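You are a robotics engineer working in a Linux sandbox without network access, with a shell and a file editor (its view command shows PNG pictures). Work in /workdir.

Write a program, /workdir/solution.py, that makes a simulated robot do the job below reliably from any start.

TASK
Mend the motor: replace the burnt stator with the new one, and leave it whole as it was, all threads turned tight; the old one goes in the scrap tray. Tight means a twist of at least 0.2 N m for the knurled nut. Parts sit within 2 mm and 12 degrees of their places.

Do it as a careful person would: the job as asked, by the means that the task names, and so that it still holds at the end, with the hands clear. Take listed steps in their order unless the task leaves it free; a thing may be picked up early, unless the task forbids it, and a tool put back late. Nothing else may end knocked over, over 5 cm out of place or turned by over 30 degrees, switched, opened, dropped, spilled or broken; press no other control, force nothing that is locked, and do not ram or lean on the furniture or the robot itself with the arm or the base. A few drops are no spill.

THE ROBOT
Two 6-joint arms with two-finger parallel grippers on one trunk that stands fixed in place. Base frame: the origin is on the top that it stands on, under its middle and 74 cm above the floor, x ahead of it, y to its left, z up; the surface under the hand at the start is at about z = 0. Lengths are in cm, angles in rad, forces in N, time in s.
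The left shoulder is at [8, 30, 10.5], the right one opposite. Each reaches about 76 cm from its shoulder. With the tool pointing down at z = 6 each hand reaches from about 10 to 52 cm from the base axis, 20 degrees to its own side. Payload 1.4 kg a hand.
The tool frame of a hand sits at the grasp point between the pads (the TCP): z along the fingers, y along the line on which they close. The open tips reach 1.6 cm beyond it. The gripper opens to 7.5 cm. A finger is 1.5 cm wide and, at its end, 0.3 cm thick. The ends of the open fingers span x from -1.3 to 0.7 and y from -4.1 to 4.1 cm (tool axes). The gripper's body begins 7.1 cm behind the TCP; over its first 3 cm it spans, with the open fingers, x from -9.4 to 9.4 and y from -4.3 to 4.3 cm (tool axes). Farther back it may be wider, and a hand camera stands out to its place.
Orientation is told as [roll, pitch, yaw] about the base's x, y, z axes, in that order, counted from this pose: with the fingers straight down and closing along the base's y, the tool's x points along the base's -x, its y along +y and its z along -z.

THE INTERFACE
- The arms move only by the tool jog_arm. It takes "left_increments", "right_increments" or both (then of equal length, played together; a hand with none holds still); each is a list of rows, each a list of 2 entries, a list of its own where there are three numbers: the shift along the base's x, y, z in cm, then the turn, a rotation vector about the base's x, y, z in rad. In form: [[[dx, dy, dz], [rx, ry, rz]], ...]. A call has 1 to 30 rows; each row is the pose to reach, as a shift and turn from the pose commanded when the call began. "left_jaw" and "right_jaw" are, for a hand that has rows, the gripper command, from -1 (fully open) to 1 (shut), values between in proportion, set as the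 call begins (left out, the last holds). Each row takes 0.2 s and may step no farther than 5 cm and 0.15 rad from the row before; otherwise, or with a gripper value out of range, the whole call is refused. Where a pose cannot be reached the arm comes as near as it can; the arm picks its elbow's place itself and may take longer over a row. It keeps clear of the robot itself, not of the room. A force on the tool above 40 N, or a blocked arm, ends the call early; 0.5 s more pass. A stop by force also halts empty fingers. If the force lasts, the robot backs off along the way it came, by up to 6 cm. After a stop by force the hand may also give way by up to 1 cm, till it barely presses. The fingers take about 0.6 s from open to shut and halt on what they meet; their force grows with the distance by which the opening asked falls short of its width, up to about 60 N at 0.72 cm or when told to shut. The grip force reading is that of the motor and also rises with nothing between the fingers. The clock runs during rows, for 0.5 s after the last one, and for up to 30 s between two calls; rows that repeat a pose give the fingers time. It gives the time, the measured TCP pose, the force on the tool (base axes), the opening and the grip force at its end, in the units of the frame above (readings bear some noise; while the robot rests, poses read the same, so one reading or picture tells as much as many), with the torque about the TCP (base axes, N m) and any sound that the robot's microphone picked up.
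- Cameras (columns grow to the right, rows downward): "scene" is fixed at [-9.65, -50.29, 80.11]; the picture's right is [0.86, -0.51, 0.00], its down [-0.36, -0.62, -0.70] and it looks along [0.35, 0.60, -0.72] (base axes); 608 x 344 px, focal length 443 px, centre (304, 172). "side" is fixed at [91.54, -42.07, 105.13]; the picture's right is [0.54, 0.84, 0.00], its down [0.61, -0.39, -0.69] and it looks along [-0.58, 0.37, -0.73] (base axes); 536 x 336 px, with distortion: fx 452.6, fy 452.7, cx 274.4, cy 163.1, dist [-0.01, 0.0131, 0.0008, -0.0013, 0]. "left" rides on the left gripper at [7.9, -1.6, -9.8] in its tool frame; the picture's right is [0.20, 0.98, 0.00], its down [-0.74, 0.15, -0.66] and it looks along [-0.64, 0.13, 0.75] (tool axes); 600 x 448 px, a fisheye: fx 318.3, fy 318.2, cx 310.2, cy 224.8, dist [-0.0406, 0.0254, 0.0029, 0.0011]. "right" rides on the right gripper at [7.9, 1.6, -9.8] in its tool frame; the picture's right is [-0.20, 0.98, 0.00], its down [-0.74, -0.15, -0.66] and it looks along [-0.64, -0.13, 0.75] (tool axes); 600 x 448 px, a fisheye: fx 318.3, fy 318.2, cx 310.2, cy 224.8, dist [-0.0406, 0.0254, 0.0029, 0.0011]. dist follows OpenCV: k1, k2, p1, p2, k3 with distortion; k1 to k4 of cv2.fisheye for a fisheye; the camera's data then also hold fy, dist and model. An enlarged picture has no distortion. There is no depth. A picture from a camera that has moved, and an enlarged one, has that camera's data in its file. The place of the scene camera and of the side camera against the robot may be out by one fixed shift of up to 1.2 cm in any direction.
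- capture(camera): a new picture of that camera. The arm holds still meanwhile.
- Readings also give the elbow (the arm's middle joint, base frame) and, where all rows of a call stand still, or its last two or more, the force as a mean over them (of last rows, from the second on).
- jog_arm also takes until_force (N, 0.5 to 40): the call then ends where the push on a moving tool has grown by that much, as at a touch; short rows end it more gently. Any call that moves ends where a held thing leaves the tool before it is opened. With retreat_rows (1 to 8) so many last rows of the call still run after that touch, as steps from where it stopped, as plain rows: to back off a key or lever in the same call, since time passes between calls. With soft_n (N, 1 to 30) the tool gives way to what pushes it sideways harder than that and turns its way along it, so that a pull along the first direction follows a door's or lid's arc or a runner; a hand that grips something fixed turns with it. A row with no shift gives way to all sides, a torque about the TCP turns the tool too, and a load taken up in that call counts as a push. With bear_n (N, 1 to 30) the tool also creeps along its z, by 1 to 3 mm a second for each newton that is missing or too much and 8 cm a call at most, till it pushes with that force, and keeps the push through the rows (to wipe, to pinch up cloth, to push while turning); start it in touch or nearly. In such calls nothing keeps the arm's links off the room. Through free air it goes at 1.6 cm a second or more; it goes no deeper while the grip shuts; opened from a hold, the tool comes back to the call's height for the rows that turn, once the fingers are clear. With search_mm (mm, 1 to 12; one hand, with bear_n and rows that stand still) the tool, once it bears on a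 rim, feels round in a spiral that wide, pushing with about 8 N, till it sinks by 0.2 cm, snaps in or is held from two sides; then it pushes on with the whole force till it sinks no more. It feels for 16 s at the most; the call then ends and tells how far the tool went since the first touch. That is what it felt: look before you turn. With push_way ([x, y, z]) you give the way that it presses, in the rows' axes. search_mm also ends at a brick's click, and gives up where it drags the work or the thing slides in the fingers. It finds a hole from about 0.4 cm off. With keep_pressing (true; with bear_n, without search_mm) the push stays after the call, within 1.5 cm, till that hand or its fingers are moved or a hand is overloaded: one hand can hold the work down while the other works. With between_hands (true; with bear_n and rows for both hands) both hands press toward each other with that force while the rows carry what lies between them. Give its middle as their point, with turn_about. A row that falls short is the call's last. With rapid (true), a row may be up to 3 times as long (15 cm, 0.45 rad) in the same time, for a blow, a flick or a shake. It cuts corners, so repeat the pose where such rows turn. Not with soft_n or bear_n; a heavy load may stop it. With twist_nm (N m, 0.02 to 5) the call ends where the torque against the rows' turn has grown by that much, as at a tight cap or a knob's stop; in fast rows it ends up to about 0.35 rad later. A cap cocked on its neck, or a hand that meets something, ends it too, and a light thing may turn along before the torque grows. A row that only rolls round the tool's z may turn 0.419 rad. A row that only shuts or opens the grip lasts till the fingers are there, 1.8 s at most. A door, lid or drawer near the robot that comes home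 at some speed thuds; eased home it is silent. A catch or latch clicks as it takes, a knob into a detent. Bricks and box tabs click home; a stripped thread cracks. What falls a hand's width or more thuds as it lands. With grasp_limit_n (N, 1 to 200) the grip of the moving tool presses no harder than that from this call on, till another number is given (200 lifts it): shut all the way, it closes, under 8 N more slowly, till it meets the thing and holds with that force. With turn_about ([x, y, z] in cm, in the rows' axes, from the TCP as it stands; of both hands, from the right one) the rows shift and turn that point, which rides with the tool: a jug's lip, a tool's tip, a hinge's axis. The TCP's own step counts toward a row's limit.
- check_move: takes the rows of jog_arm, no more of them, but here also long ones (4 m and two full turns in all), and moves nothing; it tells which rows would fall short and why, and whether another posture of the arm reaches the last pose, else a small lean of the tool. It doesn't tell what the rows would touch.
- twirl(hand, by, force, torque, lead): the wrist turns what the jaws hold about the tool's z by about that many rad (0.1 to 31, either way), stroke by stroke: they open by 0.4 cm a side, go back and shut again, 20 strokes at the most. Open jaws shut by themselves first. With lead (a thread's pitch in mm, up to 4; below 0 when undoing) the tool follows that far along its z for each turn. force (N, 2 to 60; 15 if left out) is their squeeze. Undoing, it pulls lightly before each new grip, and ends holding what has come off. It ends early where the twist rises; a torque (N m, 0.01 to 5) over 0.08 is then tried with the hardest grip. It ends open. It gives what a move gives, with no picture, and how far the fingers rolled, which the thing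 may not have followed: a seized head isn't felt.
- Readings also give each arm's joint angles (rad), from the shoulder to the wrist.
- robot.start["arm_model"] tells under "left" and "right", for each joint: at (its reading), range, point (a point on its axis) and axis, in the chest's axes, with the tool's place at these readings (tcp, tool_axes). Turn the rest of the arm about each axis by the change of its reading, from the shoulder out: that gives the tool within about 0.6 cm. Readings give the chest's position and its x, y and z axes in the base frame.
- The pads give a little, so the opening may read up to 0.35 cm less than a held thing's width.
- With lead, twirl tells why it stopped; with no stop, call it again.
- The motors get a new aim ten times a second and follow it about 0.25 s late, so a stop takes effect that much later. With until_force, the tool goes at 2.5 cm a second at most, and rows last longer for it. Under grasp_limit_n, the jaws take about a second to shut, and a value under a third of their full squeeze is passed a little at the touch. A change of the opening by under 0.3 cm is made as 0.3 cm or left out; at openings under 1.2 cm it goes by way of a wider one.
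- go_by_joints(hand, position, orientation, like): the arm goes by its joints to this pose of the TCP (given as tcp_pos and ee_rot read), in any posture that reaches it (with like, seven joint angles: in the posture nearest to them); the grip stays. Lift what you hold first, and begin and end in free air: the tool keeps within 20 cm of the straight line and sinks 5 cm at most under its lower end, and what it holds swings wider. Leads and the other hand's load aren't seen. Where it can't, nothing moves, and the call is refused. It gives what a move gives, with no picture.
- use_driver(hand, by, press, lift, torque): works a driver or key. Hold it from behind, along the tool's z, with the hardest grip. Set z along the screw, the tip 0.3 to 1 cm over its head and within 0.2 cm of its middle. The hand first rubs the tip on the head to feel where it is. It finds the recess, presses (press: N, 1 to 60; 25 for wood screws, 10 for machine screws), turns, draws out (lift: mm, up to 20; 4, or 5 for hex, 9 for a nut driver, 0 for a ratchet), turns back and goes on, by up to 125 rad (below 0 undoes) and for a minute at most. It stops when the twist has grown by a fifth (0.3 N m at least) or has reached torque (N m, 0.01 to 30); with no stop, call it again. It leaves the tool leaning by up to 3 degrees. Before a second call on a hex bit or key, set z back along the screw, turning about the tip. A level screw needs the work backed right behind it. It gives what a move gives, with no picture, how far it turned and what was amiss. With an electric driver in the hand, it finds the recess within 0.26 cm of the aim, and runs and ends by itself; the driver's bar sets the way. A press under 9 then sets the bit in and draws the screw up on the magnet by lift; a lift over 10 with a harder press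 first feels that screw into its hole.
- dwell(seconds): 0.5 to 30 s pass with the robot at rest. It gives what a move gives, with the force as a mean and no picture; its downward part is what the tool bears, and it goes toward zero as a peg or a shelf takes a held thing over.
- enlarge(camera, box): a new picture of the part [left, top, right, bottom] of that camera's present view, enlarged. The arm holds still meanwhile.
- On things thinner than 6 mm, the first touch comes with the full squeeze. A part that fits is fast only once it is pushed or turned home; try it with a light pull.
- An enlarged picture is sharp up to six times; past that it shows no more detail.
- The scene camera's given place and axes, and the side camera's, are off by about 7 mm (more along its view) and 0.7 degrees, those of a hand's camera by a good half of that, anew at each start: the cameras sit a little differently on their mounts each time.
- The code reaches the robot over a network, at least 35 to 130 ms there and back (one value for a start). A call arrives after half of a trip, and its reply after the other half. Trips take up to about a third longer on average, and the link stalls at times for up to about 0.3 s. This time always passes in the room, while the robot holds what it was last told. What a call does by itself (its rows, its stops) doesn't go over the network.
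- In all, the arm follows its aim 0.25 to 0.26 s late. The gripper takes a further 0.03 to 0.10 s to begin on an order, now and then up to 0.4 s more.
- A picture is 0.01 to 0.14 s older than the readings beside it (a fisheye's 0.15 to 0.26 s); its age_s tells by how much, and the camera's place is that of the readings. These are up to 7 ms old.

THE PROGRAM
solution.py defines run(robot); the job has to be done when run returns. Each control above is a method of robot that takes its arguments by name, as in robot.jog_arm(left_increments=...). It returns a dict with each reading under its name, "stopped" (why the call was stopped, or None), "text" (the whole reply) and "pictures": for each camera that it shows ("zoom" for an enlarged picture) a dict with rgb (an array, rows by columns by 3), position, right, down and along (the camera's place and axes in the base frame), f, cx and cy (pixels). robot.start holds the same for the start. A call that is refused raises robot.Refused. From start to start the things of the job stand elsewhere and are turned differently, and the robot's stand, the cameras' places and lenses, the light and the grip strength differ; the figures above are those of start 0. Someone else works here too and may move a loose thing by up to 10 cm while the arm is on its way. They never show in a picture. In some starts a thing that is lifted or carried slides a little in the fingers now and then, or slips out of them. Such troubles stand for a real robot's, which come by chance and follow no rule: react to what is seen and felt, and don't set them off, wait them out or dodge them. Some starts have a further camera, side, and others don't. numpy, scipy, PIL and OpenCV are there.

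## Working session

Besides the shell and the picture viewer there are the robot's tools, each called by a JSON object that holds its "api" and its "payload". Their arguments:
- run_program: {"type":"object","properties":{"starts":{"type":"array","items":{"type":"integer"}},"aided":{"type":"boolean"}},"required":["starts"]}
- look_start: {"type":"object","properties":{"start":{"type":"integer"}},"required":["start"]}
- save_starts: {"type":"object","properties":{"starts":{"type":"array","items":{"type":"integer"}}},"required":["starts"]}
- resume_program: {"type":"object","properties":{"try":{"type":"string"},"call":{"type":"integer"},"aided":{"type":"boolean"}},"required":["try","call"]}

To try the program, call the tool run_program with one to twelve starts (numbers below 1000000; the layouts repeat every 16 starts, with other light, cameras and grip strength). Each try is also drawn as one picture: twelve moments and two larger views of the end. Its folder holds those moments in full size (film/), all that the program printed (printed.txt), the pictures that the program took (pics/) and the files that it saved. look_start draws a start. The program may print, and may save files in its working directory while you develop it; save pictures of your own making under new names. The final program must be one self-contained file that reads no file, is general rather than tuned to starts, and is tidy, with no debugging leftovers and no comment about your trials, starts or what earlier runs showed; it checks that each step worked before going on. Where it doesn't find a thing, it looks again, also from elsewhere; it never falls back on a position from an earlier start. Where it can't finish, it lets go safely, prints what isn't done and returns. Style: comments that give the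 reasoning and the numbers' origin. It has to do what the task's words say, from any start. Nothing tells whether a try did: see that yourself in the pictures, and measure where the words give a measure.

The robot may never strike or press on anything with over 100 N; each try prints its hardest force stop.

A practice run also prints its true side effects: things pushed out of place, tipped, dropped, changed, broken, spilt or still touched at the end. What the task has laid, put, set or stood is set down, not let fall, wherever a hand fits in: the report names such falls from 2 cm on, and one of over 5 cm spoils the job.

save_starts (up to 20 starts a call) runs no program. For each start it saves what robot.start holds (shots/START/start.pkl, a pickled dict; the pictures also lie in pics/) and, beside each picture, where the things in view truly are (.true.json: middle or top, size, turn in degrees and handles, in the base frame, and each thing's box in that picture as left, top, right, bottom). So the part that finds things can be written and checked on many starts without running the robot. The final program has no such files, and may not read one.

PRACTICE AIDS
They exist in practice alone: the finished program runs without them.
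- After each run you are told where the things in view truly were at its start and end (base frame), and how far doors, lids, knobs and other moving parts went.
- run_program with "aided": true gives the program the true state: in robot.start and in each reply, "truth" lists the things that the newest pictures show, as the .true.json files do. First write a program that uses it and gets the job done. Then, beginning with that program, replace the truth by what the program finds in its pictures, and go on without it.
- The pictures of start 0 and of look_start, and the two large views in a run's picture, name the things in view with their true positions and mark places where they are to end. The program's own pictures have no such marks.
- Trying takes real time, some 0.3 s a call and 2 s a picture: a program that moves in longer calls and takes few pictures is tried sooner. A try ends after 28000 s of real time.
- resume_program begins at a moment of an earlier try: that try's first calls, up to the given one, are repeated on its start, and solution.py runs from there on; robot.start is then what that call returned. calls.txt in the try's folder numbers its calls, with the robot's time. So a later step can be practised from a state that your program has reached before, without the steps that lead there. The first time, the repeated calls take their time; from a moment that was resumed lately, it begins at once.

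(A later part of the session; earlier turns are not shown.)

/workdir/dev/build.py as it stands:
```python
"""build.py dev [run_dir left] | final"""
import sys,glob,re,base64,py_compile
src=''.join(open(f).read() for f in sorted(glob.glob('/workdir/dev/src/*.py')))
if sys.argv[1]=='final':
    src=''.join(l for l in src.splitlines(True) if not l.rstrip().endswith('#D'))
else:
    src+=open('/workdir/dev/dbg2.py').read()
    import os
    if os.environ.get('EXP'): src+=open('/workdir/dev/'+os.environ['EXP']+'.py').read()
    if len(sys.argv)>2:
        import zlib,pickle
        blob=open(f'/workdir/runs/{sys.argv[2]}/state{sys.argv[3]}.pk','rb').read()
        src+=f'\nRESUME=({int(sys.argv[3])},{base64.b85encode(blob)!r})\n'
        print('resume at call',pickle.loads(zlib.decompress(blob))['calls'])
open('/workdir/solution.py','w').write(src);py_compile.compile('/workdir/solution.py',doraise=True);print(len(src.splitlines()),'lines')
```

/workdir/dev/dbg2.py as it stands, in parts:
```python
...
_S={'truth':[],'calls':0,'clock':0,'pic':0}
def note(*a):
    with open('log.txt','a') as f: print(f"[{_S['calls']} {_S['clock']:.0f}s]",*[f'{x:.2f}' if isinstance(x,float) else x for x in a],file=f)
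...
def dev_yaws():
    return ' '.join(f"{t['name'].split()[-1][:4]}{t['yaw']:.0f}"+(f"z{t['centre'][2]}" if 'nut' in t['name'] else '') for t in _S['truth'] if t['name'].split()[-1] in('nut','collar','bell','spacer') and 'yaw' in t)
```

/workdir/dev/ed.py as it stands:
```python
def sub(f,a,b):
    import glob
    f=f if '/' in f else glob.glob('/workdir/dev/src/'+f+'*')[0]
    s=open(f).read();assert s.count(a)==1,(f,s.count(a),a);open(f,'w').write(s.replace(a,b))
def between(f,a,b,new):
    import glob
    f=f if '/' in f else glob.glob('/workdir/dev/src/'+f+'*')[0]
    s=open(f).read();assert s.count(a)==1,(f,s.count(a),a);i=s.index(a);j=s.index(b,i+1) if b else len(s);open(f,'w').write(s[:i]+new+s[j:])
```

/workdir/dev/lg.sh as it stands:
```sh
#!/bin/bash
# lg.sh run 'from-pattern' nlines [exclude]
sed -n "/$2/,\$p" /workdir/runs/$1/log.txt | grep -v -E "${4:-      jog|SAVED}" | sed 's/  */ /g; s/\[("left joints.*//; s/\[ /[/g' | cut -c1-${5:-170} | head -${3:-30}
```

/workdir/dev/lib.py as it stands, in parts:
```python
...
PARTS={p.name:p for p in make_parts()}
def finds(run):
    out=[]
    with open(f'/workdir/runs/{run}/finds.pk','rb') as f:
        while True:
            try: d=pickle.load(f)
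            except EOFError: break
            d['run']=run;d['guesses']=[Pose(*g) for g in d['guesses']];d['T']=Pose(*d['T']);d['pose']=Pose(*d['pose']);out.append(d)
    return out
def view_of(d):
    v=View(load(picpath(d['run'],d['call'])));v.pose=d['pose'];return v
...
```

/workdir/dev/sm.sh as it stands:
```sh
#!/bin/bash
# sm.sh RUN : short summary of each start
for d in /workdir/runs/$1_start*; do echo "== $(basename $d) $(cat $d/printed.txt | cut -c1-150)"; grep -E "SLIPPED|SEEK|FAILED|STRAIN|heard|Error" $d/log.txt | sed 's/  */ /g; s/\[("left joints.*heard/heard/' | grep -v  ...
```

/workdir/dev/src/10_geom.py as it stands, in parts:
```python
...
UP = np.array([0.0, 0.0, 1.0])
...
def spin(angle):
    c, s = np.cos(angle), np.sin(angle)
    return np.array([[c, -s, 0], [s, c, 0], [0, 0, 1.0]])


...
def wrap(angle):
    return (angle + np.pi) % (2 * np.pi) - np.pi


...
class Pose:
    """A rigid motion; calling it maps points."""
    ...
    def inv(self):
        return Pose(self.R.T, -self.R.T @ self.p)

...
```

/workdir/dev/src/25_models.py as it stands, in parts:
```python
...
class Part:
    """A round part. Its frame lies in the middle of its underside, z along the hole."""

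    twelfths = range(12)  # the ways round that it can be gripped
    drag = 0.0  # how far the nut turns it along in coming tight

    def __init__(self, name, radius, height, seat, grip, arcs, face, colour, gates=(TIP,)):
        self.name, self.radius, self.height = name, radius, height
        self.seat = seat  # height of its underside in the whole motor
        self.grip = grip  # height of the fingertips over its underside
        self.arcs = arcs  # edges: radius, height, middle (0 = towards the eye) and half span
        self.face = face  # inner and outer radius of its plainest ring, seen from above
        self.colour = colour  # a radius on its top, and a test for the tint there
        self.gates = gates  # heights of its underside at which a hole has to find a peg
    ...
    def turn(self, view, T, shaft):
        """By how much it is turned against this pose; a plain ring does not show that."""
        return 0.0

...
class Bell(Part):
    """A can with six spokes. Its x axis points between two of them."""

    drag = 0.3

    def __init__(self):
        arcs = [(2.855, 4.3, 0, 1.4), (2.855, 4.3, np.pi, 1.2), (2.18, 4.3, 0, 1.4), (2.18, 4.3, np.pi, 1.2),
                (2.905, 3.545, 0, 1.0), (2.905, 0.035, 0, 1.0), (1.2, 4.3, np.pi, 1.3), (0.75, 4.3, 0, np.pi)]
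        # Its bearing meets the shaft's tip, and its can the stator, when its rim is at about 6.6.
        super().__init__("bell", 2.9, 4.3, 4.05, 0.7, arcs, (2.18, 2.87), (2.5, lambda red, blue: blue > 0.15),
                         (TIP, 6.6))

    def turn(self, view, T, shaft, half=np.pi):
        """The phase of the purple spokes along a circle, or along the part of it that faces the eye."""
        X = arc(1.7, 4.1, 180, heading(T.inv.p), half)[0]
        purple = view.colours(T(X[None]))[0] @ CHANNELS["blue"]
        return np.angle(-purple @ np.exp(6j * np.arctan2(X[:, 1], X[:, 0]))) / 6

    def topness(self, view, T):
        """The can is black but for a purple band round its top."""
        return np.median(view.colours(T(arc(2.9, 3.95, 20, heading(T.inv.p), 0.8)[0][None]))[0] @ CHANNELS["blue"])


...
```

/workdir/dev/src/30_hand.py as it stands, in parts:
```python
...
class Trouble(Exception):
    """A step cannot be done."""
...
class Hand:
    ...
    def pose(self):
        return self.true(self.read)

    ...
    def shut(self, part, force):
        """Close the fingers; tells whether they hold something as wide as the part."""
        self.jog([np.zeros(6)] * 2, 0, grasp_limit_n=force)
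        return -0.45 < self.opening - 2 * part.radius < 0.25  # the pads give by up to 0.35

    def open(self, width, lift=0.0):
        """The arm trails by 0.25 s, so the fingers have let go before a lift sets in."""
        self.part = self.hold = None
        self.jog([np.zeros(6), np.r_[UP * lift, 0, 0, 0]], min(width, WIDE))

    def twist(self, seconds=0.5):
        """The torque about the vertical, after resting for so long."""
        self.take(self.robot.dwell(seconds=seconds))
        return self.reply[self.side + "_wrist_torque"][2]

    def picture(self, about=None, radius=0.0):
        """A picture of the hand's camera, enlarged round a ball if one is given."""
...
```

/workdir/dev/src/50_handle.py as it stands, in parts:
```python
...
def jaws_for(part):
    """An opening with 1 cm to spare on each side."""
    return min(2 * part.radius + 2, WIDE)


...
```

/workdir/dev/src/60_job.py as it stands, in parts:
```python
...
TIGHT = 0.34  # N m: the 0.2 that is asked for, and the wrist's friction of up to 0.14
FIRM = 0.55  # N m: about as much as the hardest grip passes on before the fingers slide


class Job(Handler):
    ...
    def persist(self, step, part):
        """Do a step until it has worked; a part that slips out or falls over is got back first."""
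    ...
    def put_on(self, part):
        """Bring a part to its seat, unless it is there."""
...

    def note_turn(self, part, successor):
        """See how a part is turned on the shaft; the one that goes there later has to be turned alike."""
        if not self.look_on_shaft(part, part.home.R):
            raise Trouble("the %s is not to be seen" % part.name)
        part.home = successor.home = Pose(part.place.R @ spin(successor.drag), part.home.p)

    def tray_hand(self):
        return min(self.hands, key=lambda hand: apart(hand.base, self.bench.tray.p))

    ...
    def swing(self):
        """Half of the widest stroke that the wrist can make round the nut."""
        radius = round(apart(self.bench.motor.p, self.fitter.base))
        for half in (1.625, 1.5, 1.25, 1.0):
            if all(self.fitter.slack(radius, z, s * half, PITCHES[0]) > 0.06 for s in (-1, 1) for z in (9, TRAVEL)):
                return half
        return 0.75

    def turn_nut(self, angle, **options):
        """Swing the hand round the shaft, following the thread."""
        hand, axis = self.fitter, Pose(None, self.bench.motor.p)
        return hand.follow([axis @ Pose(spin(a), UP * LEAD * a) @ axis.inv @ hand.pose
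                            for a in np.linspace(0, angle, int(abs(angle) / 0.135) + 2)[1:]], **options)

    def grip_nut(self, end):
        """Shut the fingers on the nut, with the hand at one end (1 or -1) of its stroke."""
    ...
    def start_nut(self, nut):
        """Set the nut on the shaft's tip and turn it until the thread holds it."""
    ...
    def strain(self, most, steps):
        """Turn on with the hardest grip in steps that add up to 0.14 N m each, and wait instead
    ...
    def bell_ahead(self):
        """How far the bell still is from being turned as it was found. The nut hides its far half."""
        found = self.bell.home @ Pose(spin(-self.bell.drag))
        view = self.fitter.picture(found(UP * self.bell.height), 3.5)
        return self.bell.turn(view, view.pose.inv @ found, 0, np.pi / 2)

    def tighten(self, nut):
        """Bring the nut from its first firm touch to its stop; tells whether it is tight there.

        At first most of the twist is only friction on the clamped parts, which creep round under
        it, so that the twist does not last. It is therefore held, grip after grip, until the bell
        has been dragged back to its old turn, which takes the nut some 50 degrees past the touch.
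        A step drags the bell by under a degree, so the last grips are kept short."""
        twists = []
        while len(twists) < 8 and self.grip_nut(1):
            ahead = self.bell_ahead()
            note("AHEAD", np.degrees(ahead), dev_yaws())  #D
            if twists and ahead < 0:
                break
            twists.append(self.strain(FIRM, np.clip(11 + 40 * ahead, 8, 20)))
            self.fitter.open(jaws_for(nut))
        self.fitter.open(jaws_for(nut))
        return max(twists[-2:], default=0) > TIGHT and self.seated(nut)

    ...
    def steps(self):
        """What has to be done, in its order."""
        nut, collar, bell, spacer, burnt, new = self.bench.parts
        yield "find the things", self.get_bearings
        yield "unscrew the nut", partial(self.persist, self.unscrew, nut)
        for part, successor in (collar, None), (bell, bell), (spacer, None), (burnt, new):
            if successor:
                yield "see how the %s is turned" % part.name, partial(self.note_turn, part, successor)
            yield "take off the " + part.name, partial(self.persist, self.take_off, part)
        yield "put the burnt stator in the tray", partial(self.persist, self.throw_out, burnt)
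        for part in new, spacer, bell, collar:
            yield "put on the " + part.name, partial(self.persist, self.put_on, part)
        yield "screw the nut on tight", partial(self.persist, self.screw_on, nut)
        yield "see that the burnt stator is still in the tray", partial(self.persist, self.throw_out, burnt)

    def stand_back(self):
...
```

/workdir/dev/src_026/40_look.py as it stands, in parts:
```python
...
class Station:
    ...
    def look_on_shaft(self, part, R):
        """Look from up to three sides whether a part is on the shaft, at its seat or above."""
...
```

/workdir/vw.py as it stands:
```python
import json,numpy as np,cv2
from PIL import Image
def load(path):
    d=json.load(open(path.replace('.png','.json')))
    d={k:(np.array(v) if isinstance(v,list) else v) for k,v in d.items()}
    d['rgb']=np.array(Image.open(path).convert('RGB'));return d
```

```bash
cd /workdir/runs; sed -n '/START NUT/,$p' 036_start277/log.txt | grep -E "pull|rests" | sed 's/  */ /g'; for d in 035_* 036_*; do echo -n "$(sed -n '/START NUT/,$p' $d/log.txt | grep -E "rests" | wc -l)"; done; echo; cd ../dev; ./lg.sh 036_start266 'STEP unscrew' 16 'SAVED' 175;  ./lg.sh 036_start266 'STEP take off the collar' 20 'SAVED|sight' 175
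```

```text
[671 739s] rests [36.04 17.86 9.87] 0.59
[674 747s] pull 0.05
111010111111111111111121
[25 30s] STEP unscrew the nut
[26 37s] jog r 20 [5.66 -32.39 0.47] tips [22.44 -44.32 15.36] yaw -39 lag [0.13 -0.02 0.14] F [-0.7, 2.0, -0.7] T [0.01, -0.03, 0.07] o 7.51 
[27 44s] jog l 28 [3.77 -31.94 -2.9 ] tips [25.95 12.43 12.74] yaw -134 lag [-0.12 -0.25 -0.2 ] F [-1.0, 1.4, -0.2] T [-0.03, -0.02, 0.02] o 4.81 
[28 44s] sight 0.79 [0.6 0.26 -0.27] [-0.03 -0.03 -0.06]
[29 44s] look nut 0.91 [25.8 12.19 9.17] [179.74 0.4 ] | true [26.0, 13.0] z9.15 y-90.0 t0
[30 45s] jog l 3 [-0.59 -0.39 -3.08] tips [26.03 12.27 9.51] yaw -135 lag [-0.21 -0.21 -0.31] F [2.0, -2.1, 3.8] T [0.07, -0.02, 0.02] o 4.81 
[31 46s] jog l 1 [-0.28 -0.06 -0.09] tips [25.77 12.15 9.13] yaw -136 lag [-0.22 -0.15 -0.02] F [2.3, -0.4, 1.1] T [0.01, 0.04, -0.05] o 4.81 
[32 47s] jog l 1 [-0.02 0.06 0.29] tips [25.63 12.1 9.33] yaw -135 lag [-0.09 -0.04 0.07] F [3.1, -3.2, 1.7] T [0.05, 0.04, -0.02] o 4.81 
[33 47s] jog l 1 [0.13 0.1 0.09] tips [25.64 12.22 9.27] yaw -135 lag [0.03 -0.06 0.22] F [1.0, -0.5, -0.2] T [-0.03, -0.03, -0.01] o 4.81 
[34 49s] jog l 2 [0. 0. 0.] tips [25.79 12.07 9.31] yaw -135 lag [-0.11 0.08 0.18] F [2.2, -1.9, 0.2] T [0.09, 0.13, 0.03] o 2.65 
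[35 54s] jog l 25 [-0.41 -0.15 0.06] tips [26.32 12.63 9.35] yaw 51 lag [-0.67 -0.19 0.21] F [1.9, -0.8, -0.3] T [0.19, 0.03, -0.04] o 2.65 
[36 56s] jog l 2 [0. 0. 0.] tips [25.86 12.47 9.36] yaw 51 lag [-0.24 -0.05 0.2 ] F [2.0, -0.1, -0.2] T [-0.01, -0.11, -0.01] o 4.84 
[37 61s] jog l 25 [0.26 0.14 0. ] tips [25.76 12.25 9.49] yaw -134 lag [-0.21 -0.09 0.06] F [2.4, -3.5, 2.5] T [0.03, -0.01, 0.08] o 4.84 
[38 61s] sight 0.80 [-0.06 0.08 -0.03] [0.08 -0.14 0.27]
[39 61s] look nut 0.89 [25.75 12.26 9.27] [179.74 0.3 ] | true [26.0, 13.0] z9.25 y97.0 t0
[40 62s] jog l 1 [0.32 0. 0.05] tips [25.65 12.39 9.48] yaw -135 lag [0.13 -0.15 0.09] F [-3.0, 0.9, -1.7] T [0.04, -0.07, 0.05] o 4.84 
[152 262s] STEP take off the collar
[152 262s] PICK collar left (5, 0.17) [25.76 12.21 8.3 ]
[153 264s] jog l 7 [0. 0. 10.26] tips [22.23 50.05 12.43] yaw 60 lag [-0.04 0.08 0.48] F [-0.2, -1.2, -1.2] T [0.04, -0.01, 0.06] o 4.43 
[154 269s] jog l 19 [2.97 -37.45 -0.03] tips [25.8 12.3 12.9] yaw -30 lag [-0.07 -0.03 -0.02] F [1.5, -0.1, 0.8] T [-0.02, -0.02, 0.02] o 4.72 
[155 269s] jog l 1 [-0.02 -0.11 -0.5 ] tips [25.71 12.28 12.67] yaw -30 lag [-0.01 -0.13 -0.29] F [1.5, 0.9, 2.5] T [0.05, 0.04, 0.01] o 4.72 
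[157 269s] look collar 0.80 [25.76 12.23 8.33] [179.74 0.59] | true [26.0, 13.0] z8.35 y-90.0 t0
[158 271s] jog l 3 [0.35 0.02 -2.31] tips [25.69 12.16 10.37] yaw -30 lag [0.08 -0.01 -0.24] F [1.7, -0.4, 2.5] T [0.03, 0.11, 0.0] o 4.72 
[160 271s] look collar 0.85 [25.79 12.19 8.36] [179.74 0.27] | true [26.0, 13.0] z8.35 y-90.0 t0
[161 272s] jog l 2 [0.06 0.14 -1.45] tips [25.8 12.12 8.78] yaw -30 lag [0.05 0.13 -0.07] F [1.0, -1.6, 2.2] T [0.03, 0.08, 0.04] o 4.72 
[162 273s] jog l 1 [-0.01 0.08 0.23] tips [25.82 12.18 8.81] yaw -30 lag [0.01 0.15 0.14] F [0.6, -0.4, -0.6] T [-0.02, -0.02, 0.01] o 4.72 
[163 274s] jog l 1 [-0.04 0.02 0.2 ] tips [25.74 12.34 8.81] yaw -30 lag [0.06 0.02 0.34] F [-0.1, -2.0, -0.8] T [-0.06, -0.05, 0.08] o 4.72 
[164 274s] jog l 1 [0.04 -0.13 0.2 ] tips [25.74 12.3 9.02] yaw -30 lag [0.11 -0.08 0.33] F [-0.3, -0.7, -1.7] T [0.0, -0.07, -0.01] o 4.72 
[165 276s] jog l 1 [0.05 -0.1 -0.31] tips [25.86 12.09 9.01] yaw -30 lag [0.04 0. 0.03] F [1.0, -1.8, 0.8] T [0.02, 0.02, 0.01] o 3.33 
[166 276s] jog l 1 [-0.07 0.09 -0.3 ] tips [25.84 12.13 8.96] yaw -30 lag [-0. 0.06 -0.21] F [-0.2, -1.0, 2.6] T [0.08, -0.01, 0.01] o 3.33 
[167 277s] jog l 1 [-0.05 0.06 -0.25] tips [25.64 12.26 8.63] yaw -30 lag [0.14 0. -0.13] F [0.3, -0.4, 1.3] T [0.05, 0.04, -0.02] o 3.33 
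[168 278s] jog l 1 [0.14 -0.06 0.08] tips [25.66 12.28 8.62] yaw -30 lag [0.26 -0.08 -0.04] F [-0.2, 0.0, 0.5] T [-0.02, 0.02, -0.03] o 3.33 
[169 279s] jog l 1 [0.12 -0.08 0.09] tips [25.67 12.28 8.44] yaw -30 lag [0.38 -0.15 0.23] F [-2.5, 1.0, -0.1] T [-0.07, -0.02, -0.02] o 3.33 
[170 280s] jog l 2 [0. 0. 0.] tips [25.78 12.34 8.52] yaw -30 lag [0.26 -0.21 0.15] F [-0.4, -0.5, -0.3] T [0.04, 0.0, 0.03] o 2.45 
[171 282s] jog l 7 [0. 0. 3.88] tips [25.89 12.29 12.17] yaw -30 lag [0.15 -0.16 0.39] F [-1.4, 0.8, -2.9] T [-0.03, -0.1, 0.03] o 2.45 
[172 282s] inspect collar 0.83 [-0.01 0.1 0.01] [1.46 0.23 -0.23] [25.97 12.17 12.03] | true [26.1, 12.9] z11.95 y-90.0 t1
```

```bash
cd /workdir/dev; cat > bt.py <<'E'
from lib import *
import zlib
out=[];first=[]
for r in sorted(glob.glob('/workdir/runs/02[56]_*')+glob.glob('/workdir/runs/03[456]_*')):
    run=os.path.basename(r);d=[d for d in finds(run) if d['name']=='nut'][0]
    s=pickle.loads(zlib.decompress(open(r+'/state14.pk','rb').read()));home=Pose(*s['parts'][2][1])
    v=view_of(d);out.append(np.degrees(PARTS['bell'].turn(v,v.pose.inv@home,0,np.pi/2)))
    m=re.search(r'AHEAD \S+ spac\S+ bell(\S+)',open(r+'/log.txt').read())
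    if m: first.append(int(m[1]))
print(np.sort(out).round(1));print(first)
E
python3 bt.py
```

```text
[-1.5 -1.2 -1.1 -1.  -0.8 -0.7 -0.7 -0.7 -0.6 -0.6 -0.5 -0.5 -0.5 -0.5 -0.4 -0.4 -0.3 -0.3 -0.3 -0.3 -0.2 -0.2 -0.2 -0.2 -0.1 -0.1 -0.1 -0.1 -0.  -0.  -0.   0.   0.1  0.1  0.1  0.1  0.2  0.2  0.3
  0.3  0.3  0.3  0.4  0.5  0.7  0.7  0.9  1.   1.   1.1  1.3  1.4  1.7  3. ]
[-71, -69, -69, -70, -70, -70, -72, -72, -72, -72, -72, -120, -71, -72, -73, -72, -72, -56, -74, -73, -72, -72, -76, -72, -73, -72, -73, -73]
```

```bash
cd /workdir/dev; python3 - <<'E'
from ed import *
sub('25','''    drag = 0.0  # how far the nut turns it along in coming tight
''','')
sub('25','''    drag = 0.3

''','')
sub('60','''FIRM = 0.55  # N m: about as much as the hardest grip passes on before the fingers slide
''','''FIRM = 0.55  # N m: about as much as the hardest grip passes on before the fingers slide
DRAG = 0.35  # rad that the nut turns the bell along in coming tight; the bell is put on so far ahead
''')
between('60','    def note_turn(self','    def tray_hand','''    def bell_turn(self, ahead):
        """By how much the bell is turned beyond its old turn and so far ahead. What sits on it hides its far half."""
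        pose = self.bell.home @ Pose(spin(ahead - DRAG))
        view = self.fitter.picture(pose(UP * self.bell.height), 3.5)
        return self.bell.turn(view, view.pose.inv @ pose, 0, np.pi / 2)

    def note_bell(self):
        """See how the bell is turned while the nut still holds it; later a touch would spin it."""
        bell = self.bell
        if not self.look_on_shaft(self.nut, self.nut.home.R):
            raise Trouble("the nut is not to be seen")
        bell.place = bell.home @ Pose(spin(self.bell_turn(DRAG)))
        bell.home = bell.place @ Pose(spin(DRAG))

    def note_key(self):
        """See how the burnt stator's keyway is turned; the new one has to be turned alike."""
        burnt = self.burnt
        if not self.look_on_shaft(burnt, burnt.home.R):
            raise Trouble("the burnt stator is not to be seen")
        burnt.home = self.new.home = Pose(burnt.place.R, burnt.home.p)

    def put_on_bell(self, collar):
        """Put the collar on the bell; if that has spun the bell, both are put on anew."""
        if not self.put_on(collar):
            return False
        if abs(self.bell_turn(DRAG)) < 0.14:
            return True
        self.persist(self.take_off, collar)
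        self.persist(self.put_on, self.bell)
        return False

''')
E
grep -n "bell_ahead" src/60_job.py
```

```text
284:    def bell_ahead(self):
299:            ahead = self.bell_ahead()
317:            note("AHEAD", np.degrees(self.bell_ahead()), dev_yaws())  #D
```

```bash
cd /workdir/dev; python3 - <<'E'
from ed import *
between('60','    def bell_turn(self','    def note_key','''    def bell_turn(self, pose):
        """By how much the bell is turned against a pose, to about a degree. What sits on it hides its far half."""
        view = self.fitter.picture(pose(UP * self.bell.height), 3.5)
        return self.bell.turn(view, view.pose.inv @ pose, 0, np.pi / 2)

    def note_bell(self):
        """See how the bell is turned while the nut still holds it; later, a touch would spin it."""
        bell = self.bell
        if not self.look_on_shaft(self.nut, self.nut.home.R):
            raise Trouble("the nut is not to be seen")
        bell.place = bell.home @ Pose(spin(self.bell_turn(bell.home)))
        bell.home = bell.place @ Pose(spin(DRAG))

''')
between('60','    def put_on_bell(self','    def tray_hand','''    def put_on_bell(self, collar):
        """Put the collar on the bell; if that has spun the bell by over 10 degrees, both are put on anew."""
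        bell = self.bell
        if not self.put_on(collar):
            return False
        turn = self.bell_turn(bell.home)
        note("BELL TURN", np.degrees(turn), dev_yaws())  #D
        bell.place = bell.home @ Pose(spin(turn))
        if abs(turn) > 0.175:
            self.persist(self.take_off, collar)
            self.persist(self.put_on, bell)
        return abs(turn) <= 0.175

''')
between('60','    def bell_ahead(self','    def tighten','')
sub('60','ahead = self.bell_ahead()','ahead = self.bell_turn(self.bell.place @ Pose(spin(-DRAG)))')
sub('60','if twists and ahead < 0:','if twists and ahead < 0.035:')
sub('60','''            note("AHEAD", np.degrees(self.bell_ahead()), dev_yaws())  #D
''','')
between('60','''        yield "find the things"''','''        yield "screw the nut on''','''        yield "find the things", self.get_bearings
        yield "see how the bell is turned", self.note_bell
        yield "unscrew the nut", partial(self.persist, self.unscrew, nut)
        for part in collar, bell, spacer:
            yield "take off the " + part.name, partial(self.persist, self.take_off, part)
        yield "see how the burnt stator is turned", self.note_key
        yield "take off the burnt stator", partial(self.persist, self.take_off, burnt)
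        yield "put the burnt stator in the tray", partial(self.persist, self.throw_out, burnt)
        for part in new, spacer, bell:
            yield "put on the " + part.name, partial(self.persist, self.put_on, part)
        yield "put on the collar", partial(self.persist, self.put_on_bell, collar)
''')
E
sed -n '/def tighten/,/def screw_on/p' src/60_job.py; python3 build.py dev
```

```text
    def tighten(self, nut):
        """Bring the nut from its first firm touch to its stop; tells whether it is tight there.

        At first most of the twist is only friction on the clamped parts, which creep round under
        it, so that the twist does not last. It is therefore held, grip after grip, until the bell
        has been dragged back to its old turn, which takes the nut some 50 degrees past the touch.
        A step drags the bell by under a degree, so the last grips are kept short."""
        twists = []
        while len(twists) < 8 and self.grip_nut(1):
            ahead = self.bell_turn(self.bell.place @ Pose(spin(-DRAG)))
            note("AHEAD", np.degrees(ahead), dev_yaws())  #D
            if twists and ahead < 0.035:
                break
            twists.append(self.strain(FIRM, np.clip(11 + 40 * ahead, 8, 20)))
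            self.fitter.open(jaws_for(nut))
        self.fitter.open(jaws_for(nut))
        return max(twists[-2:], default=0) > TIGHT and self.seated(nut)

    def screw_on(self, nut):
2001 lines
```

{"api": "run_program", "payload": {"starts": [266,277,283,284,285,286,287,288,289,290,291,292], "aided": true}}

```text
start 266: the program ran to its end; ended at 1138 s after 1012 calls; force stops 0; side effects: none; picture: runs/037_start266/film.png
truly, at the start (base frame, cm): new stator middle [23.1, -1.2, 1.1], turned -91.0 degrees; brass spacer middle [26.0, 13.0, 7.0], turned -90.0 degrees; purple rotor bell middle [26.0, 13.0, 6.1], turned -90.0 degrees; red collar middle [26.0, 13.0, 8.7], turned -90.0 degrees; knurled nut middle [26.0, 13.0, 9.8], turned -90.0 degrees; burnt stator middle [26.0, 13.0, 5.4], turned -90.0 degrees; mend scrap top [31.6, -22.5, 0.4], turned -98.0 degrees; scrap tray middle [31.6, -22.5, 1.1], turned -98.0 degrees; leaflet middle [46.6, 26.0, 13.3], turned -85.0 degrees
truly, at the end (base frame, cm): new stator middle [26.0, 13.0, 5.4], turned -92.0 degrees; brass spacer middle [26.0, 13.0, 7.0], turned -72.0 degrees; purple rotor bell middle [26.0, 13.0, 6.1], turned -92.0 degrees; red collar middle [26.0, 13.0, 8.7], turned -119.0 degrees; knurled nut middle [26.0, 13.0, 9.8], turned 60.0 degrees; burnt stator middle [31.8, -22.8, 1.5], turned -180.0 degrees; mend scrap top [31.6, -22.5, 0.4], turned -98.0 degrees; scrap tray middle [31.6, -22.5, 1.1], turned -98.0 degrees; leaflet middle [46.6, 26.0, 13.3], turned -85.0 degrees

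start 277: the program ran to its end; ended at 1091 s after 927 calls; force stops 0; side effects: none; picture: runs/037_start277/film.png
truly, at the start (base frame, cm): new stator middle [37.3, 4.8, 1.1], turned 90.0 degrees; brass spacer middle [36.0, 18.0, 7.0], turned -90.0 degrees; purple rotor bell middle [36.0, 18.0, 6.1], turned -90.0 degrees; red collar middle [36.0, 18.0, 8.7], turned -90.0 degrees; knurled nut middle [36.0, 18.0, 9.8], turned -90.0 degrees; burnt stator middle [36.0, 18.0, 5.4], turned -90.0 degrees; mend scrap top [37.9, -10.3, 0.4], turned -8.0 degrees; leaflet middle [56.2, 24.2, 13.3], turned -91.0 degrees; scrap tray middle [37.9, -10.3, 1.1], turned -8.0 degrees
truly, at the end (base frame, cm): new stator middle [36.0, 18.0, 5.4], turned -92.0 degrees; brass spacer middle [36.0, 18.0, 7.0], turned -102.0 degrees; purple rotor bell middle [36.0, 18.0, 6.1], turned -88.0 degrees; red collar middle [36.0, 18.0, 8.7], turned -104.0 degrees; knurled nut middle [36.0, 18.0, 9.8], turned 55.0 degrees; burnt stator middle [38.0, -10.4, 1.5], turned -120.0 degrees; mend scrap top [37.9, -10.3, 0.4], turned -8.0 degrees; leaflet middle [56.2, 24.2, 13.3], turned -91.0 degrees; scrap tray middle [37.9, -10.3, 1.1], turned -8.0 degrees

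start 283: the program ran to its end; ended at 1066 s after 898 calls; force stops 0; side effects: none; picture: runs/037_start283/film.png
truly, at the start (base frame, cm): new stator middle [23.8, 9.5, 1.1], turned -47.0 degrees; brass spacer middle [36.0, 18.0, 7.0], turned -90.0 degrees; purple rotor bell middle [36.0, 18.0, 6.1], turned -90.0 degrees; red collar middle [36.0, 18.0, 8.7], turned -90.0 degrees; knurled nut middle [36.0, 18.0, 9.8], turned -90.0 degrees; burnt stator middle [36.0, 18.0, 5.4], turned -90.0 degrees; mend scrap top [42.7, -17.0, 0.4], turned -112.0 degrees; scrap tray middle [42.7, -17.0, 1.1], turned -112.0 degrees; leaflet middle [55.9, 36.4, 13.3], turned -84.0 degrees
truly, at the end (base frame, cm): new stator middle [36.0, 18.0, 5.4], turned -95.0 degrees; brass spacer middle [36.0, 18.0, 7.0], turned -102.0 degrees; purple rotor bell middle [36.0, 18.0, 6.1], turned -89.0 degrees; red collar middle [36.0, 18.0, 8.7], turned -116.0 degrees; knurled nut middle [36.0, 18.0, 9.8], turned 42.0 degrees; burnt stator middle [42.7, -17.0, 1.5], turned 179.0 degrees; mend scrap top [42.7, -17.0, 0.4], turned -112.0 degrees; leaflet middle [55.9, 36.4, 13.3], turned -84.0 degrees; scrap tray middle [42.7, -17.0, 1.1], turned -112.0 degrees

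start 284: the program ran to its end; ended at 1111 s after 887 calls; force stops 0; side effects: none; picture: runs/037_start284/film.png
truly, at the start (base frame, cm): new stator middle [32.8, 3.9, 1.1], turned 61.0 degrees; brass spacer middle [38.2, 15.6, 7.0], turned -135.0 degrees; purple rotor bell middle [38.2, 15.6, 6.1], turned -135.0 degrees; red collar middle [38.2, 15.6, 8.7], turned -135.0 degrees; knurled nut middle [38.2, 15.6, 9.8], turned -135.0 degrees; burnt stator middle [38.2, 15.6, 5.4], turned -135.0 degrees; mend scrap top [21.4, -13.4, 0.4], turned -138.0 degrees; scrap tray middle [21.4, -13.4, 1.1], turned -138.0 degrees; leaflet middle [59.7, 5.0, 13.3], turned -131.0 degrees
truly, at the end (base frame, cm): new stator middle [38.2, 15.5, 5.4], turned -137.0 degrees; brass spacer middle [38.2, 15.5, 7.0], turned -146.0 degrees; purple rotor bell middle [38.1, 15.6, 6.1], turned -140.0 degrees; red collar middle [38.1, 15.6, 8.7], turned -166.0 degrees; knurled nut middle [38.2, 15.6, 9.8], turned 3.0 degrees; burnt stator middle [22.1, -13.7, 1.5], turned -149.0 degrees; mend scrap top [21.4, -13.4, 0.4], turned -138.0 degrees; scrap tray middle [21.4, -13.4, 1.1], turned -138.0 degrees

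start 285: the program ran to its end; ended at 1066 s after 946 calls; force stops 0; side effects: none; picture: runs/037_start285/film.png
truly, at the start (base frame, cm): new stator middle [36.8, 8.7, 1.1], turned -120.0 degrees; brass spacer middle [36.0, 23.0, 7.0], turned -90.0 degrees; purple rotor bell middle [36.0, 23.0, 6.1], turned -90.0 degrees; red collar middle [36.0, 23.0, 8.7], turned -90.0 degrees; knurled nut middle [36.0, 23.0, 9.8], turned -90.0 degrees; burnt stator middle [36.0, 23.0, 5.4], turned -90.0 degrees; mend scrap top [23.2, -7.2, 0.4], turned -92.0 degrees; leaflet middle [55.1, 32.4, 13.3], turned -89.0 degrees; scrap tray middle [23.2, -7.2, 1.1], turned -92.0 degrees
truly, at the end (base frame, cm): new stator middle [36.0, 23.0, 5.4], turned -93.0 degrees; brass spacer middle [36.0, 23.0, 7.0], turned -101.0 degrees; purple rotor bell middle [36.0, 23.0, 6.1], turned -88.0 degrees; red collar middle [36.0, 22.9, 8.7], turned -116.0 degrees; knurled nut middle [36.0, 23.0, 9.8], turned 45.0 degrees; burnt stator middle [23.3, -7.4, 1.5], turned 150.0 degrees; mend scrap top [23.2, -7.2, 0.4], turned -92.0 degrees; leaflet middle [55.1, 32.4, 13.3], turned -89.0 degrees; scrap tray middle [23.2, -7.2, 1.1], turned -92.0 degrees

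start 286: the program ran to its end; ended at 1027 s after 845 calls; force stops 0; side effects: none; picture: runs/037_start286/film.png
truly, at the start (base frame, cm): new stator middle [38.3, -8.6, 1.1], turned -130.0 degrees; purple rotor bell middle [31.0, 8.0, 6.1], turned -90.0 degrees; red collar middle [31.0, 8.0, 8.7], turned -90.0 degrees; knurled nut middle [31.0, 8.0, 9.8], turned -90.0 degrees; mend scrap top [19.0, -12.2, 0.4], turned -101.0 degrees; leaflet middle [49.8, 18.1, 13.3], turned -88.0 degrees; scrap tray middle [19.0, -12.2, 1.1], turned -101.0 degrees
truly, at the end (base frame, cm): new stator middle [31.0, 8.0, 5.4], turned -94.0 degrees; brass spacer middle [31.0, 8.0, 7.0], turned -110.0 degrees; purple rotor bell middle [31.0, 8.0, 6.1], turned -94.0 degrees; red collar middle [31.0, 8.0, 8.7], turned -120.0 degrees; knurled nut middle [31.0, 8.0, 9.8], turned 31.0 degrees; burnt stator middle [19.1, -12.3, 1.5], turned -178.0 degrees; mend scrap top [19.0, -12.2, 0.4], turned -101.0 degrees; scrap tray middle [19.0, -12.2, 1.1], turned -101.0 degrees; leaflet middle [49.8, 18.1, 13.3], turned -88.0 degrees

start 287: the program ran to its end; ended at 1077 s after 979 calls; force stops 0; side effects: none; picture: runs/037_start287/film.png
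truly, at the start (base frame, cm): new stator middle [24.8, 21.0, 1.1], turned -124.0 degrees; brass spacer middle [36.0, 18.0, 7.0], turned -90.0 degrees; purple rotor bell middle [36.0, 18.0, 6.1], turned -90.0 degrees; red collar middle [36.0, 18.0, 8.7], turned -90.0 degrees; knurled nut middle [36.0, 18.0, 9.8], turned -90.0 degrees; burnt stator middle [36.0, 18.0, 5.4], turned -90.0 degrees; mend scrap top [38.2, -17.5, 0.4], turned -80.0 degrees; scrap tray middle [38.2, -17.5, 1.1], turned -80.0 degrees; leaflet middle [55.9, 21.9, 13.3], turned -101.0 degrees
truly, at the end (base frame, cm): new stator middle [36.0, 18.0, 5.4], turned -92.0 degrees; brass spacer middle [36.0, 18.0, 7.0], turned -101.0 degrees; purple rotor bell middle [36.0, 18.0, 6.1], turned -90.0 degrees; red collar middle [36.0, 18.0, 8.7], turned -116.0 degrees; knurled nut middle [36.0, 18.0, 9.8], turned 57.0 degrees; burnt stator middle [38.3, -17.8, 1.5], turned -148.0 degrees; mend scrap top [38.2, -17.5, 0.4], turned -80.0 degrees; scrap tray middle [38.2, -17.5, 1.1], turned -80.0 degrees; leaflet middle [55.9, 21.9, 13.3], turned -101.0 degrees

start 288: the program ran to its end; ended at 1088 s after 898 calls; force stops 0; side effects: none; picture: runs/037_start288/film.png
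truly, at the start (base frame, cm): new stator middle [37.6, -2.0, 1.1], turned -40.0 degrees; brass spacer middle [31.0, 13.0, 7.0], turned -90.0 degrees; purple rotor bell middle [31.0, 13.0, 6.1], turned -90.0 degrees; red collar middle [31.0, 13.0, 8.7], turned -90.0 degrees; knurled nut middle [31.0, 13.0, 9.8], turned -90.0 degrees; burnt stator middle [31.0, 13.0, 5.4], turned -90.0 degrees; mend scrap top [20.3, -16.9, 0.4], turned -101.0 degrees; leaflet middle [54.0, 15.5, 13.3], turned -86.0 degrees; scrap tray middle [20.3, -16.9, 1.1], turned -101.0 degrees
truly, at the end (base frame, cm): new stator middle [31.0, 13.0, 5.4], turned -92.0 degrees; brass spacer middle [31.0, 13.0, 7.0], turned -102.0 degrees; purple rotor bell middle [31.0, 13.0, 6.1], turned -92.0 degrees; red collar middle [31.0, 13.0, 8.7], turned -121.0 degrees; knurled nut middle [31.0, 13.0, 9.8], turned 40.0 degrees; burnt stator middle [20.4, -17.2, 1.5], turned -149.0 degrees; mend scrap top [20.3, -16.9, 0.4], turned -101.0 degrees; scrap tray middle [20.3, -16.9, 1.1], turned -101.0 degrees; leaflet middle [54.0, 15.5, 13.3], turned -86.0 degrees

start 289: the program ran to its end; ended at 1126 s after 933 calls; force stops 0; side effects: none; picture: runs/037_start289/film.png
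truly, at the start (base frame, cm): new stator middle [35.5, 25.0, 1.1], turned -179.0 degrees; brass spacer middle [31.0, 13.0, 7.0], turned -90.0 degrees; purple rotor bell middle [31.0, 13.0, 6.1], turned -90.0 degrees; red collar middle [31.0, 13.0, 8.7], turned -90.0 degrees; knurled nut middle [31.0, 13.0, 9.8], turned -90.0 degrees; burnt stator middle [31.0, 13.0, 5.4], turned -90.0 degrees; mend scrap top [27.8, -15.6, 0.4], turned 2.0 degrees; scrap tray middle [27.8, -15.6, 1.1], turned 2.0 degrees; leaflet middle [56.0, 10.4, 13.3], turned -91.0 degrees
truly, at the end (base frame, cm): new stator middle [31.0, 13.0, 5.4], turned -92.0 degrees; brass spacer middle [31.0, 13.0, 7.0], turned -102.0 degrees; purple rotor bell middle [31.0, 13.0, 6.1], turned -90.0 degrees; red collar middle [31.0, 13.0, 8.7], turned -117.0 degrees; knurled nut middle [31.0, 13.0, 9.8], turned 55.0 degrees; burnt stator middle [28.5, -15.6, 1.5], turned -120.0 degrees; mend scrap top [27.8, -15.6, 0.4], turned 2.0 degrees; scrap tray middle [27.8, -15.6, 1.1], turned 2.0 degrees

start 290: the program ran to its end; ended at 1093 s after 938 calls; force stops 0; side effects: none; picture: runs/037_start290/film.png
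truly, at the start (base frame, cm): new stator middle [37.8, 5.7, 1.1], turned -178.0 degrees; brass spacer middle [36.0, 18.0, 7.0], turned -90.0 degrees; purple rotor bell middle [36.0, 18.0, 6.1], turned -90.0 degrees; red collar middle [36.0, 18.0, 8.7], turned -90.0 degrees; knurled nut middle [36.0, 18.0, 9.8], turned -90.0 degrees; burnt stator middle [36.0, 18.0, 5.4], turned -90.0 degrees; mend scrap top [35.7, -16.4, 0.4], turned -79.0 degrees; leaflet middle [57.1, 33.0, 13.3], turned -93.0 degrees; scrap tray middle [35.7, -16.4, 1.1], turned -79.0 degrees
truly, at the end (base frame, cm): new stator middle [36.0, 18.0, 5.4], turned -93.0 degrees; brass spacer middle [36.0, 18.0, 7.0], turned -102.0 degrees; purple rotor bell middle [36.0, 18.0, 6.1], turned -90.0 degrees; red collar middle [36.0, 18.0, 8.7], turned -115.0 degrees; knurled nut middle [36.0, 18.0, 9.8], turned 32.0 degrees; burnt stator middle [35.8, -16.6, 1.5], turned -151.0 degrees; mend scrap top [35.7, -16.4, 0.4], turned -79.0 degrees; scrap tray middle [35.7, -16.4, 1.1], turned -79.0 degrees; leaflet middle [57.1, 33.0, 13.3], turned -93.0 degrees

start 291: the program ran to its end; ended at 1080 s after 963 calls; force stops 0; side effects: none; picture: runs/037_start291/film.png
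truly, at the start (base frame, cm): new stator middle [44.8, 28.4, 1.1], turned -99.0 degrees; brass spacer middle [36.0, 18.0, 7.0], turned -90.0 degrees; purple rotor bell middle [36.0, 18.0, 6.1], turned -90.0 degrees; red collar middle [36.0, 18.0, 8.7], turned -90.0 degrees; knurled nut middle [36.0, 18.0, 9.8], turned -90.0 degrees; burnt stator middle [36.0, 18.0, 5.4], turned -90.0 degrees; mend scrap top [28.9, -17.6, 0.4], turned -77.0 degrees; scrap tray middle [28.9, -17.6, 1.1], turned -77.0 degrees; leaflet middle [61.2, 24.4, 13.3], turned -90.0 degrees
truly, at the end (base frame, cm): new stator middle [36.0, 18.0, 5.4], turned -92.0 degrees; brass spacer middle [36.0, 18.0, 7.0], turned -101.0 degrees; purple rotor bell middle [36.0, 18.0, 6.1], turned -89.0 degrees; red collar middle [36.0, 17.9, 8.7], turned -118.0 degrees; knurled nut middle [36.0, 18.0, 9.8], turned 28.0 degrees; burnt stator middle [29.1, -17.9, 1.5], turned -150.0 degrees; mend scrap top [28.9, -17.6, 0.4], turned -77.0 degrees; scrap tray middle [28.9, -17.6, 1.1], turned -77.0 degrees; leaflet middle [61.2, 24.4, 13.3], turned -90.0 degrees

start 292: the program ran to its end; ended at 1096 s after 973 calls; force stops 0; side effects: none; picture: runs/037_start292/film.png
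truly, at the start (base frame, cm): new stator middle [38.2, -4.9, 1.1], turned 112.0 degrees; brass spacer middle [31.0, 13.0, 7.0], turned -90.0 degrees; purple rotor bell middle [31.0, 13.0, 6.1], turned -90.0 degrees; red collar middle [31.0, 13.0, 8.7], turned -90.0 degrees; knurled nut middle [31.0, 13.0, 9.8], turned -90.0 degrees; burnt stator middle [31.0, 13.0, 5.4], turned -90.0 degrees; mend scrap top [21.8, -10.7, 0.4], turned -73.0 degrees; leaflet middle [54.8, 9.5, 13.3], turned -85.0 degrees; scrap tray middle [21.8, -10.7, 1.1], turned -73.0 degrees
truly, at the end (base frame, cm): new stator middle [31.0, 13.0, 5.4], turned -93.0 degrees; brass spacer middle [31.0, 13.0, 7.0], turned -104.0 degrees; purple rotor bell middle [31.0, 13.0, 6.1], turned -92.0 degrees; red collar middle [31.0, 13.0, 8.7], turned -121.0 degrees; knurled nut middle [31.0, 13.0, 9.8], turned -17.0 degrees; burnt stator middle [22.1, -10.7, 1.5], turned 151.0 degrees; mend scrap top [21.8, -10.7, 0.4], turned -73.0 degrees; scrap tray middle [21.8, -10.7, 1.1], turned -73.0 degrees
```

```bash
cd /workdir/runs; for d in 037_*; do echo -n "${d:9}: $(grep 'BELL TURN' $d/log.txt | awk '{printf "T%.0f ",$5}')"; sed -n '/TWIST True/,$p' $d/log.txt | grep -E "AHEAD|STRAIN" | awk '/AHEAD/{printf "%.0f(%s) ", $4,$8} /STRAIN/{m=0;for(i=4;i<=NF;i++)if($i>m)m=$i;printf "[%.2f] ",m}' | sed 's/nut//g;s/z9.8//g'; echo; done; cd ../dev; ./sm.sh 037 | grep -v STRAIN | cut -c1-100 | paste -sd' ' | sed 's/== 037_start/\n/g'; rm -rf src_037; cp -r src src_037
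```

```text
266: T-1 17(86) [0.56] 12(77) [0.51] 10(72) [0.55] 7(67) [0.56] 3(64) [0.53] 3(62) [0.56] -1(60) 
277: T-0 16(79) [0.62] 8(68) [0.72] 5(60) [0.72] 0(55) 
283: T-1 15(61) [0.54] 7(50) [0.56] 3(44) [0.47] 2(42) 
284: T-3 17(39) [0.63] 9(22) [0.54] 4(8) [0.65] -1(3) 
285: T0 16(67) [0.55] 12(59) [0.61] 8(52) [0.54] 4(48) [0.54] 0(45) 
286: T-1 [0.38] 4(42) [0.48] -3(31) 
287: T0 17(79) [0.54] 11(70) [0.53] 7(65) [0.54] 4(61) [0.61] -0(57) 
288: T-0 17(68) [0.64] 9(58) [0.65] 5(48) [0.56] -1(40) 
289: T-0 16(78) [0.58] 11(68) [0.65] 6(62) [0.60] 4(58) [0.63] -1(55) 
290: T-2 18(58) [0.56] 11(48) [0.59] 7(42) [0.57] 6(38) [0.60] 1(32) 
291: T-1 18(51) [0.59] 11(43) [0.59] 6(35) [0.64] 3(30) [0.62] -1(28) 
292: T-1 18(10) [0.57] 11(0) [0.57] 8(-7) [0.60] 3(-13) [0.61] 2(-15) [0.61] -0(-17) 

266  [406 511s] SEEK spacer [25.75 44.55 -0.07] 
277  [575 663s] SEEK collar [34.01 39.99 -0.1 ] 
283  
284  
285  [305 417s] SEEK burnt stator [21.92 5.96 0.52] [345 461s] SEEK new stator [37.04 9.44 -0.39] 
286  
287  
288  [298 430s] SEEK burnt stator [19.81 0.1 0.28] 
289  
290  
291  
292 
```

```bash
cd /workdir/runs; python3 - <<'E'
import re,glob
for d in sorted(glob.glob('03[4-7]_*')):
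    L=open(d+'/log.txt').read()
    if 'TWIST True' not in L: continue
    i=L.rindex(' rests ');ins=re.findall(r'inspect nut.*true (\[.*?\]) z(\S+) y(\S+) t(\S+)',L[:i])[-1]
    T=L[i:];first=re.search(r'look nut.*z(\S+) y(\S+) t',T);j=T.index('TWIST True')
    m=re.findall(r'AHEAD \S+ spac\S+ bell(\S+) coll\S+ nut(\S+?)z',T[j:])
    st=[max(map(float,s.split())) for s in re.findall(r'STRAIN (.*)',T)]
    soft=max(st[:2])<0.49
    if soft or hash(d)%3==0: print('SOFT' if soft else '    ',d[:3],d[-3:],ins[1:],first.groups(),re.search(r'pull (\S+)',T)[1],m[:2],st[:2])
E
```

```text
SOFT 034 244 ('9.95', '-29.0', '0') ('9.85', '143.0') 0.06 [('-79', '33'), ('-97', '8')] [0.41, 0.45]
     034 250 ('10.05', '-5.0', '6') ('9.85', '168.0') 0.03 [('-72', '36'), ('-77', '28')] [0.47, 0.51]
     034 259 ('9.95', '-19.0', '0') ('9.85', '156.0') 0.06 [('-76', '61'), ('-84', '49')] [0.41, 0.57]
     034 260 ('9.95', '-33.0', '6') ('9.85', '143.0') 0.05 [('-73', '27'), ('-79', '18')] [0.48, 0.55]
     035 244 ('9.95', '-31.0', '0') ('9.85', '143.0') 0.04 [('-76', '66'), ('-81', '57')] [0.42, 0.56]
     035 262 ('9.95', '-18.0', '0') ('9.85', '156.0') 0.10 [('-76', '79'), ('-83', '67')] [0.49, 0.61]
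     035 263 ('9.95', '-17.0', '0') ('9.85', '174.0') 0.08 [('-76', '77'), ('-83', '66')] [0.48, 0.58]
SOFT 035 267 ('9.95', '-26.0', '0') ('9.85', '161.0') 0.05 [('-75', '75'), ('-78', '68')] [0.34, 0.44]
     035 268 ('9.95', '-72.0', '0') ('9.85', '100.0') 0.05 [('-123', '24'), ('-129', '15')] [0.49, 0.59]
     035 270 ('9.95', '-34.0', '0') ('9.85', '139.0') 0.04 [('-75', '62'), ('-81', '53')] [0.47, 0.61]
SOFT 036 273 ('9.95', '-16.0', '0') ('9.85', '174.0') 0.04 [('-78', '81'), ('-85', '70')] [0.1, 0.41]
     036 275 ('9.95', '-23.0', '0') ('9.85', '152.0') 0.04 [('-76', '73'), ('-83', '60')] [0.46, 0.6]
SOFT 036 277 ('9.95', '-28.0', '0') ('9.85', '147.0') 0.05 [('-85', '35'), ('-93', '24')] [0.34, 0.36]
     036 279 ('9.95', '-12.0', '0') ('9.85', '177.0') 0.05 [('-76', '84'), ('-82', '74')] [0.44, 0.57]
     036 280 ('9.95', '-33.0', '0') ('9.85', '143.0') 0.06 [('-77', '48'), ('-87', '33')] [0.4, 0.64]
     036 282 ('9.95', '-6.0', '0') ('9.85', '167.0') 0.02 [('-76', '92'), ('-81', '84')] [0.42, 0.55]
SOFT 037 286 ('9.95', '-7.0', '0') ('9.85', '168.0') 0.01 [('-85', '42'), ('-94', '31')] [0.34, 0.38]
     037 288 ('9.95', '-27.0', '0') ('9.85', '146.0') 0.08 [('-74', '68'), ('-81', '58')] [0.42, 0.64]
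     037 289 ('9.95', '-16.0', '0') ('9.85', '174.0') 0.08 [('-73', '78'), ('-80', '68')] [0.48, 0.58]
```

```bash
cd /workdir/dev; cat > exp_thread.py <<'E'

_old=dev_steps
def _t(n): return [t for t in _S['truth'] if n in t['name']][0]
def dev_steps(job,steps):
    steps=_old(job,steps);hand=lambda:job.fitter
    def nz(): return _t('nut')['centre'][2]
    def ny(): return _t('nut')['yaw']
    def to_contact():
        h=hand();job.start_nut(job.nut)
        while True:
            job.grip_nut(1)
            if nz()<9.95: break
            job.turn_nut(-(2 if nz()>10.05 else 1)*job.swing());h.open(jaws_for(job.nut))
        k=0
        while nz()>9.85:
            job.turn_nut(-0.1);h.picture();k+=1
            if k%24==0: h.open(jaws_for(job.nut));job.grip_nut(1)
        return ny()-0+3
    def bare():
        h=hand();y0=to_contact();job.turn_nut(0.5);h.open(jaws_for(job.nut));job.grip_nut(1);h.shut(job.nut,60)
        for sign,n in(-1,60),(1,36):
            out=[];high=0
            for k in range(n):
                job.turn_nut(sign*0.05);t=h.twist();h.picture();out.append(f'{np.degrees(wrap(np.radians(y0-ny()))):.0f}:{abs(t)*100:.0f}')
                high+=t>0.55
                if high>=2: break
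            note('EXP bare',sign,' '.join(out))
        h.open(5)
    def long():
        h=hand();y0=to_contact();b0=_t('bell')['yaw'];h.open(jaws_for(job.nut));out=[]
        for rnd in range(16):
            job.grip_nut(1);t=job.strain(FIRM,22);h.open(jaws_for(job.nut));h.picture()
            out.append(f"{(y0-ny())%360:.0f}/{b0-_t('bell')['yaw']:.0f}:{t*100:.0f}")
        note('EXP long',' '.join(out))
    def choose():
        if _t('scrap tray')['yaw']%2: 
            bare()
        else:
            job.persist(job.put_on_bell,job.collar);long()
    return steps[:-3]+[('exp',choose)]
E
sed -i "s/if _t('scrap tray')\['yaw'\]%2: /if _S['odd']:/" exp_thread.py
sed -i "s/    steps=_old(job,steps);hand=lambda:job.fitter/    steps=_old(job,steps);hand=lambda:job.fitter;_S['odd']=[t for t in job.hands[0].robot.start['truth'] if 'new' in t['name']][0]['yaw']<0/" exp_thread.py
grep -n "self.collar\|self.nut" src/40_look.py | head -3; EXP=exp_thread python3 build.py dev
```

```text
10:        self.nut, _, self.bell, _, self.burnt, self.new = parts = make_parts()
2041 lines
```

```bash
cd /workdir/dev; sed -i 's/job.collar/job.bench.parts[1]/' exp_thread.py; EXP=exp_thread python3 build.py dev
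```

```text
2041 lines
```

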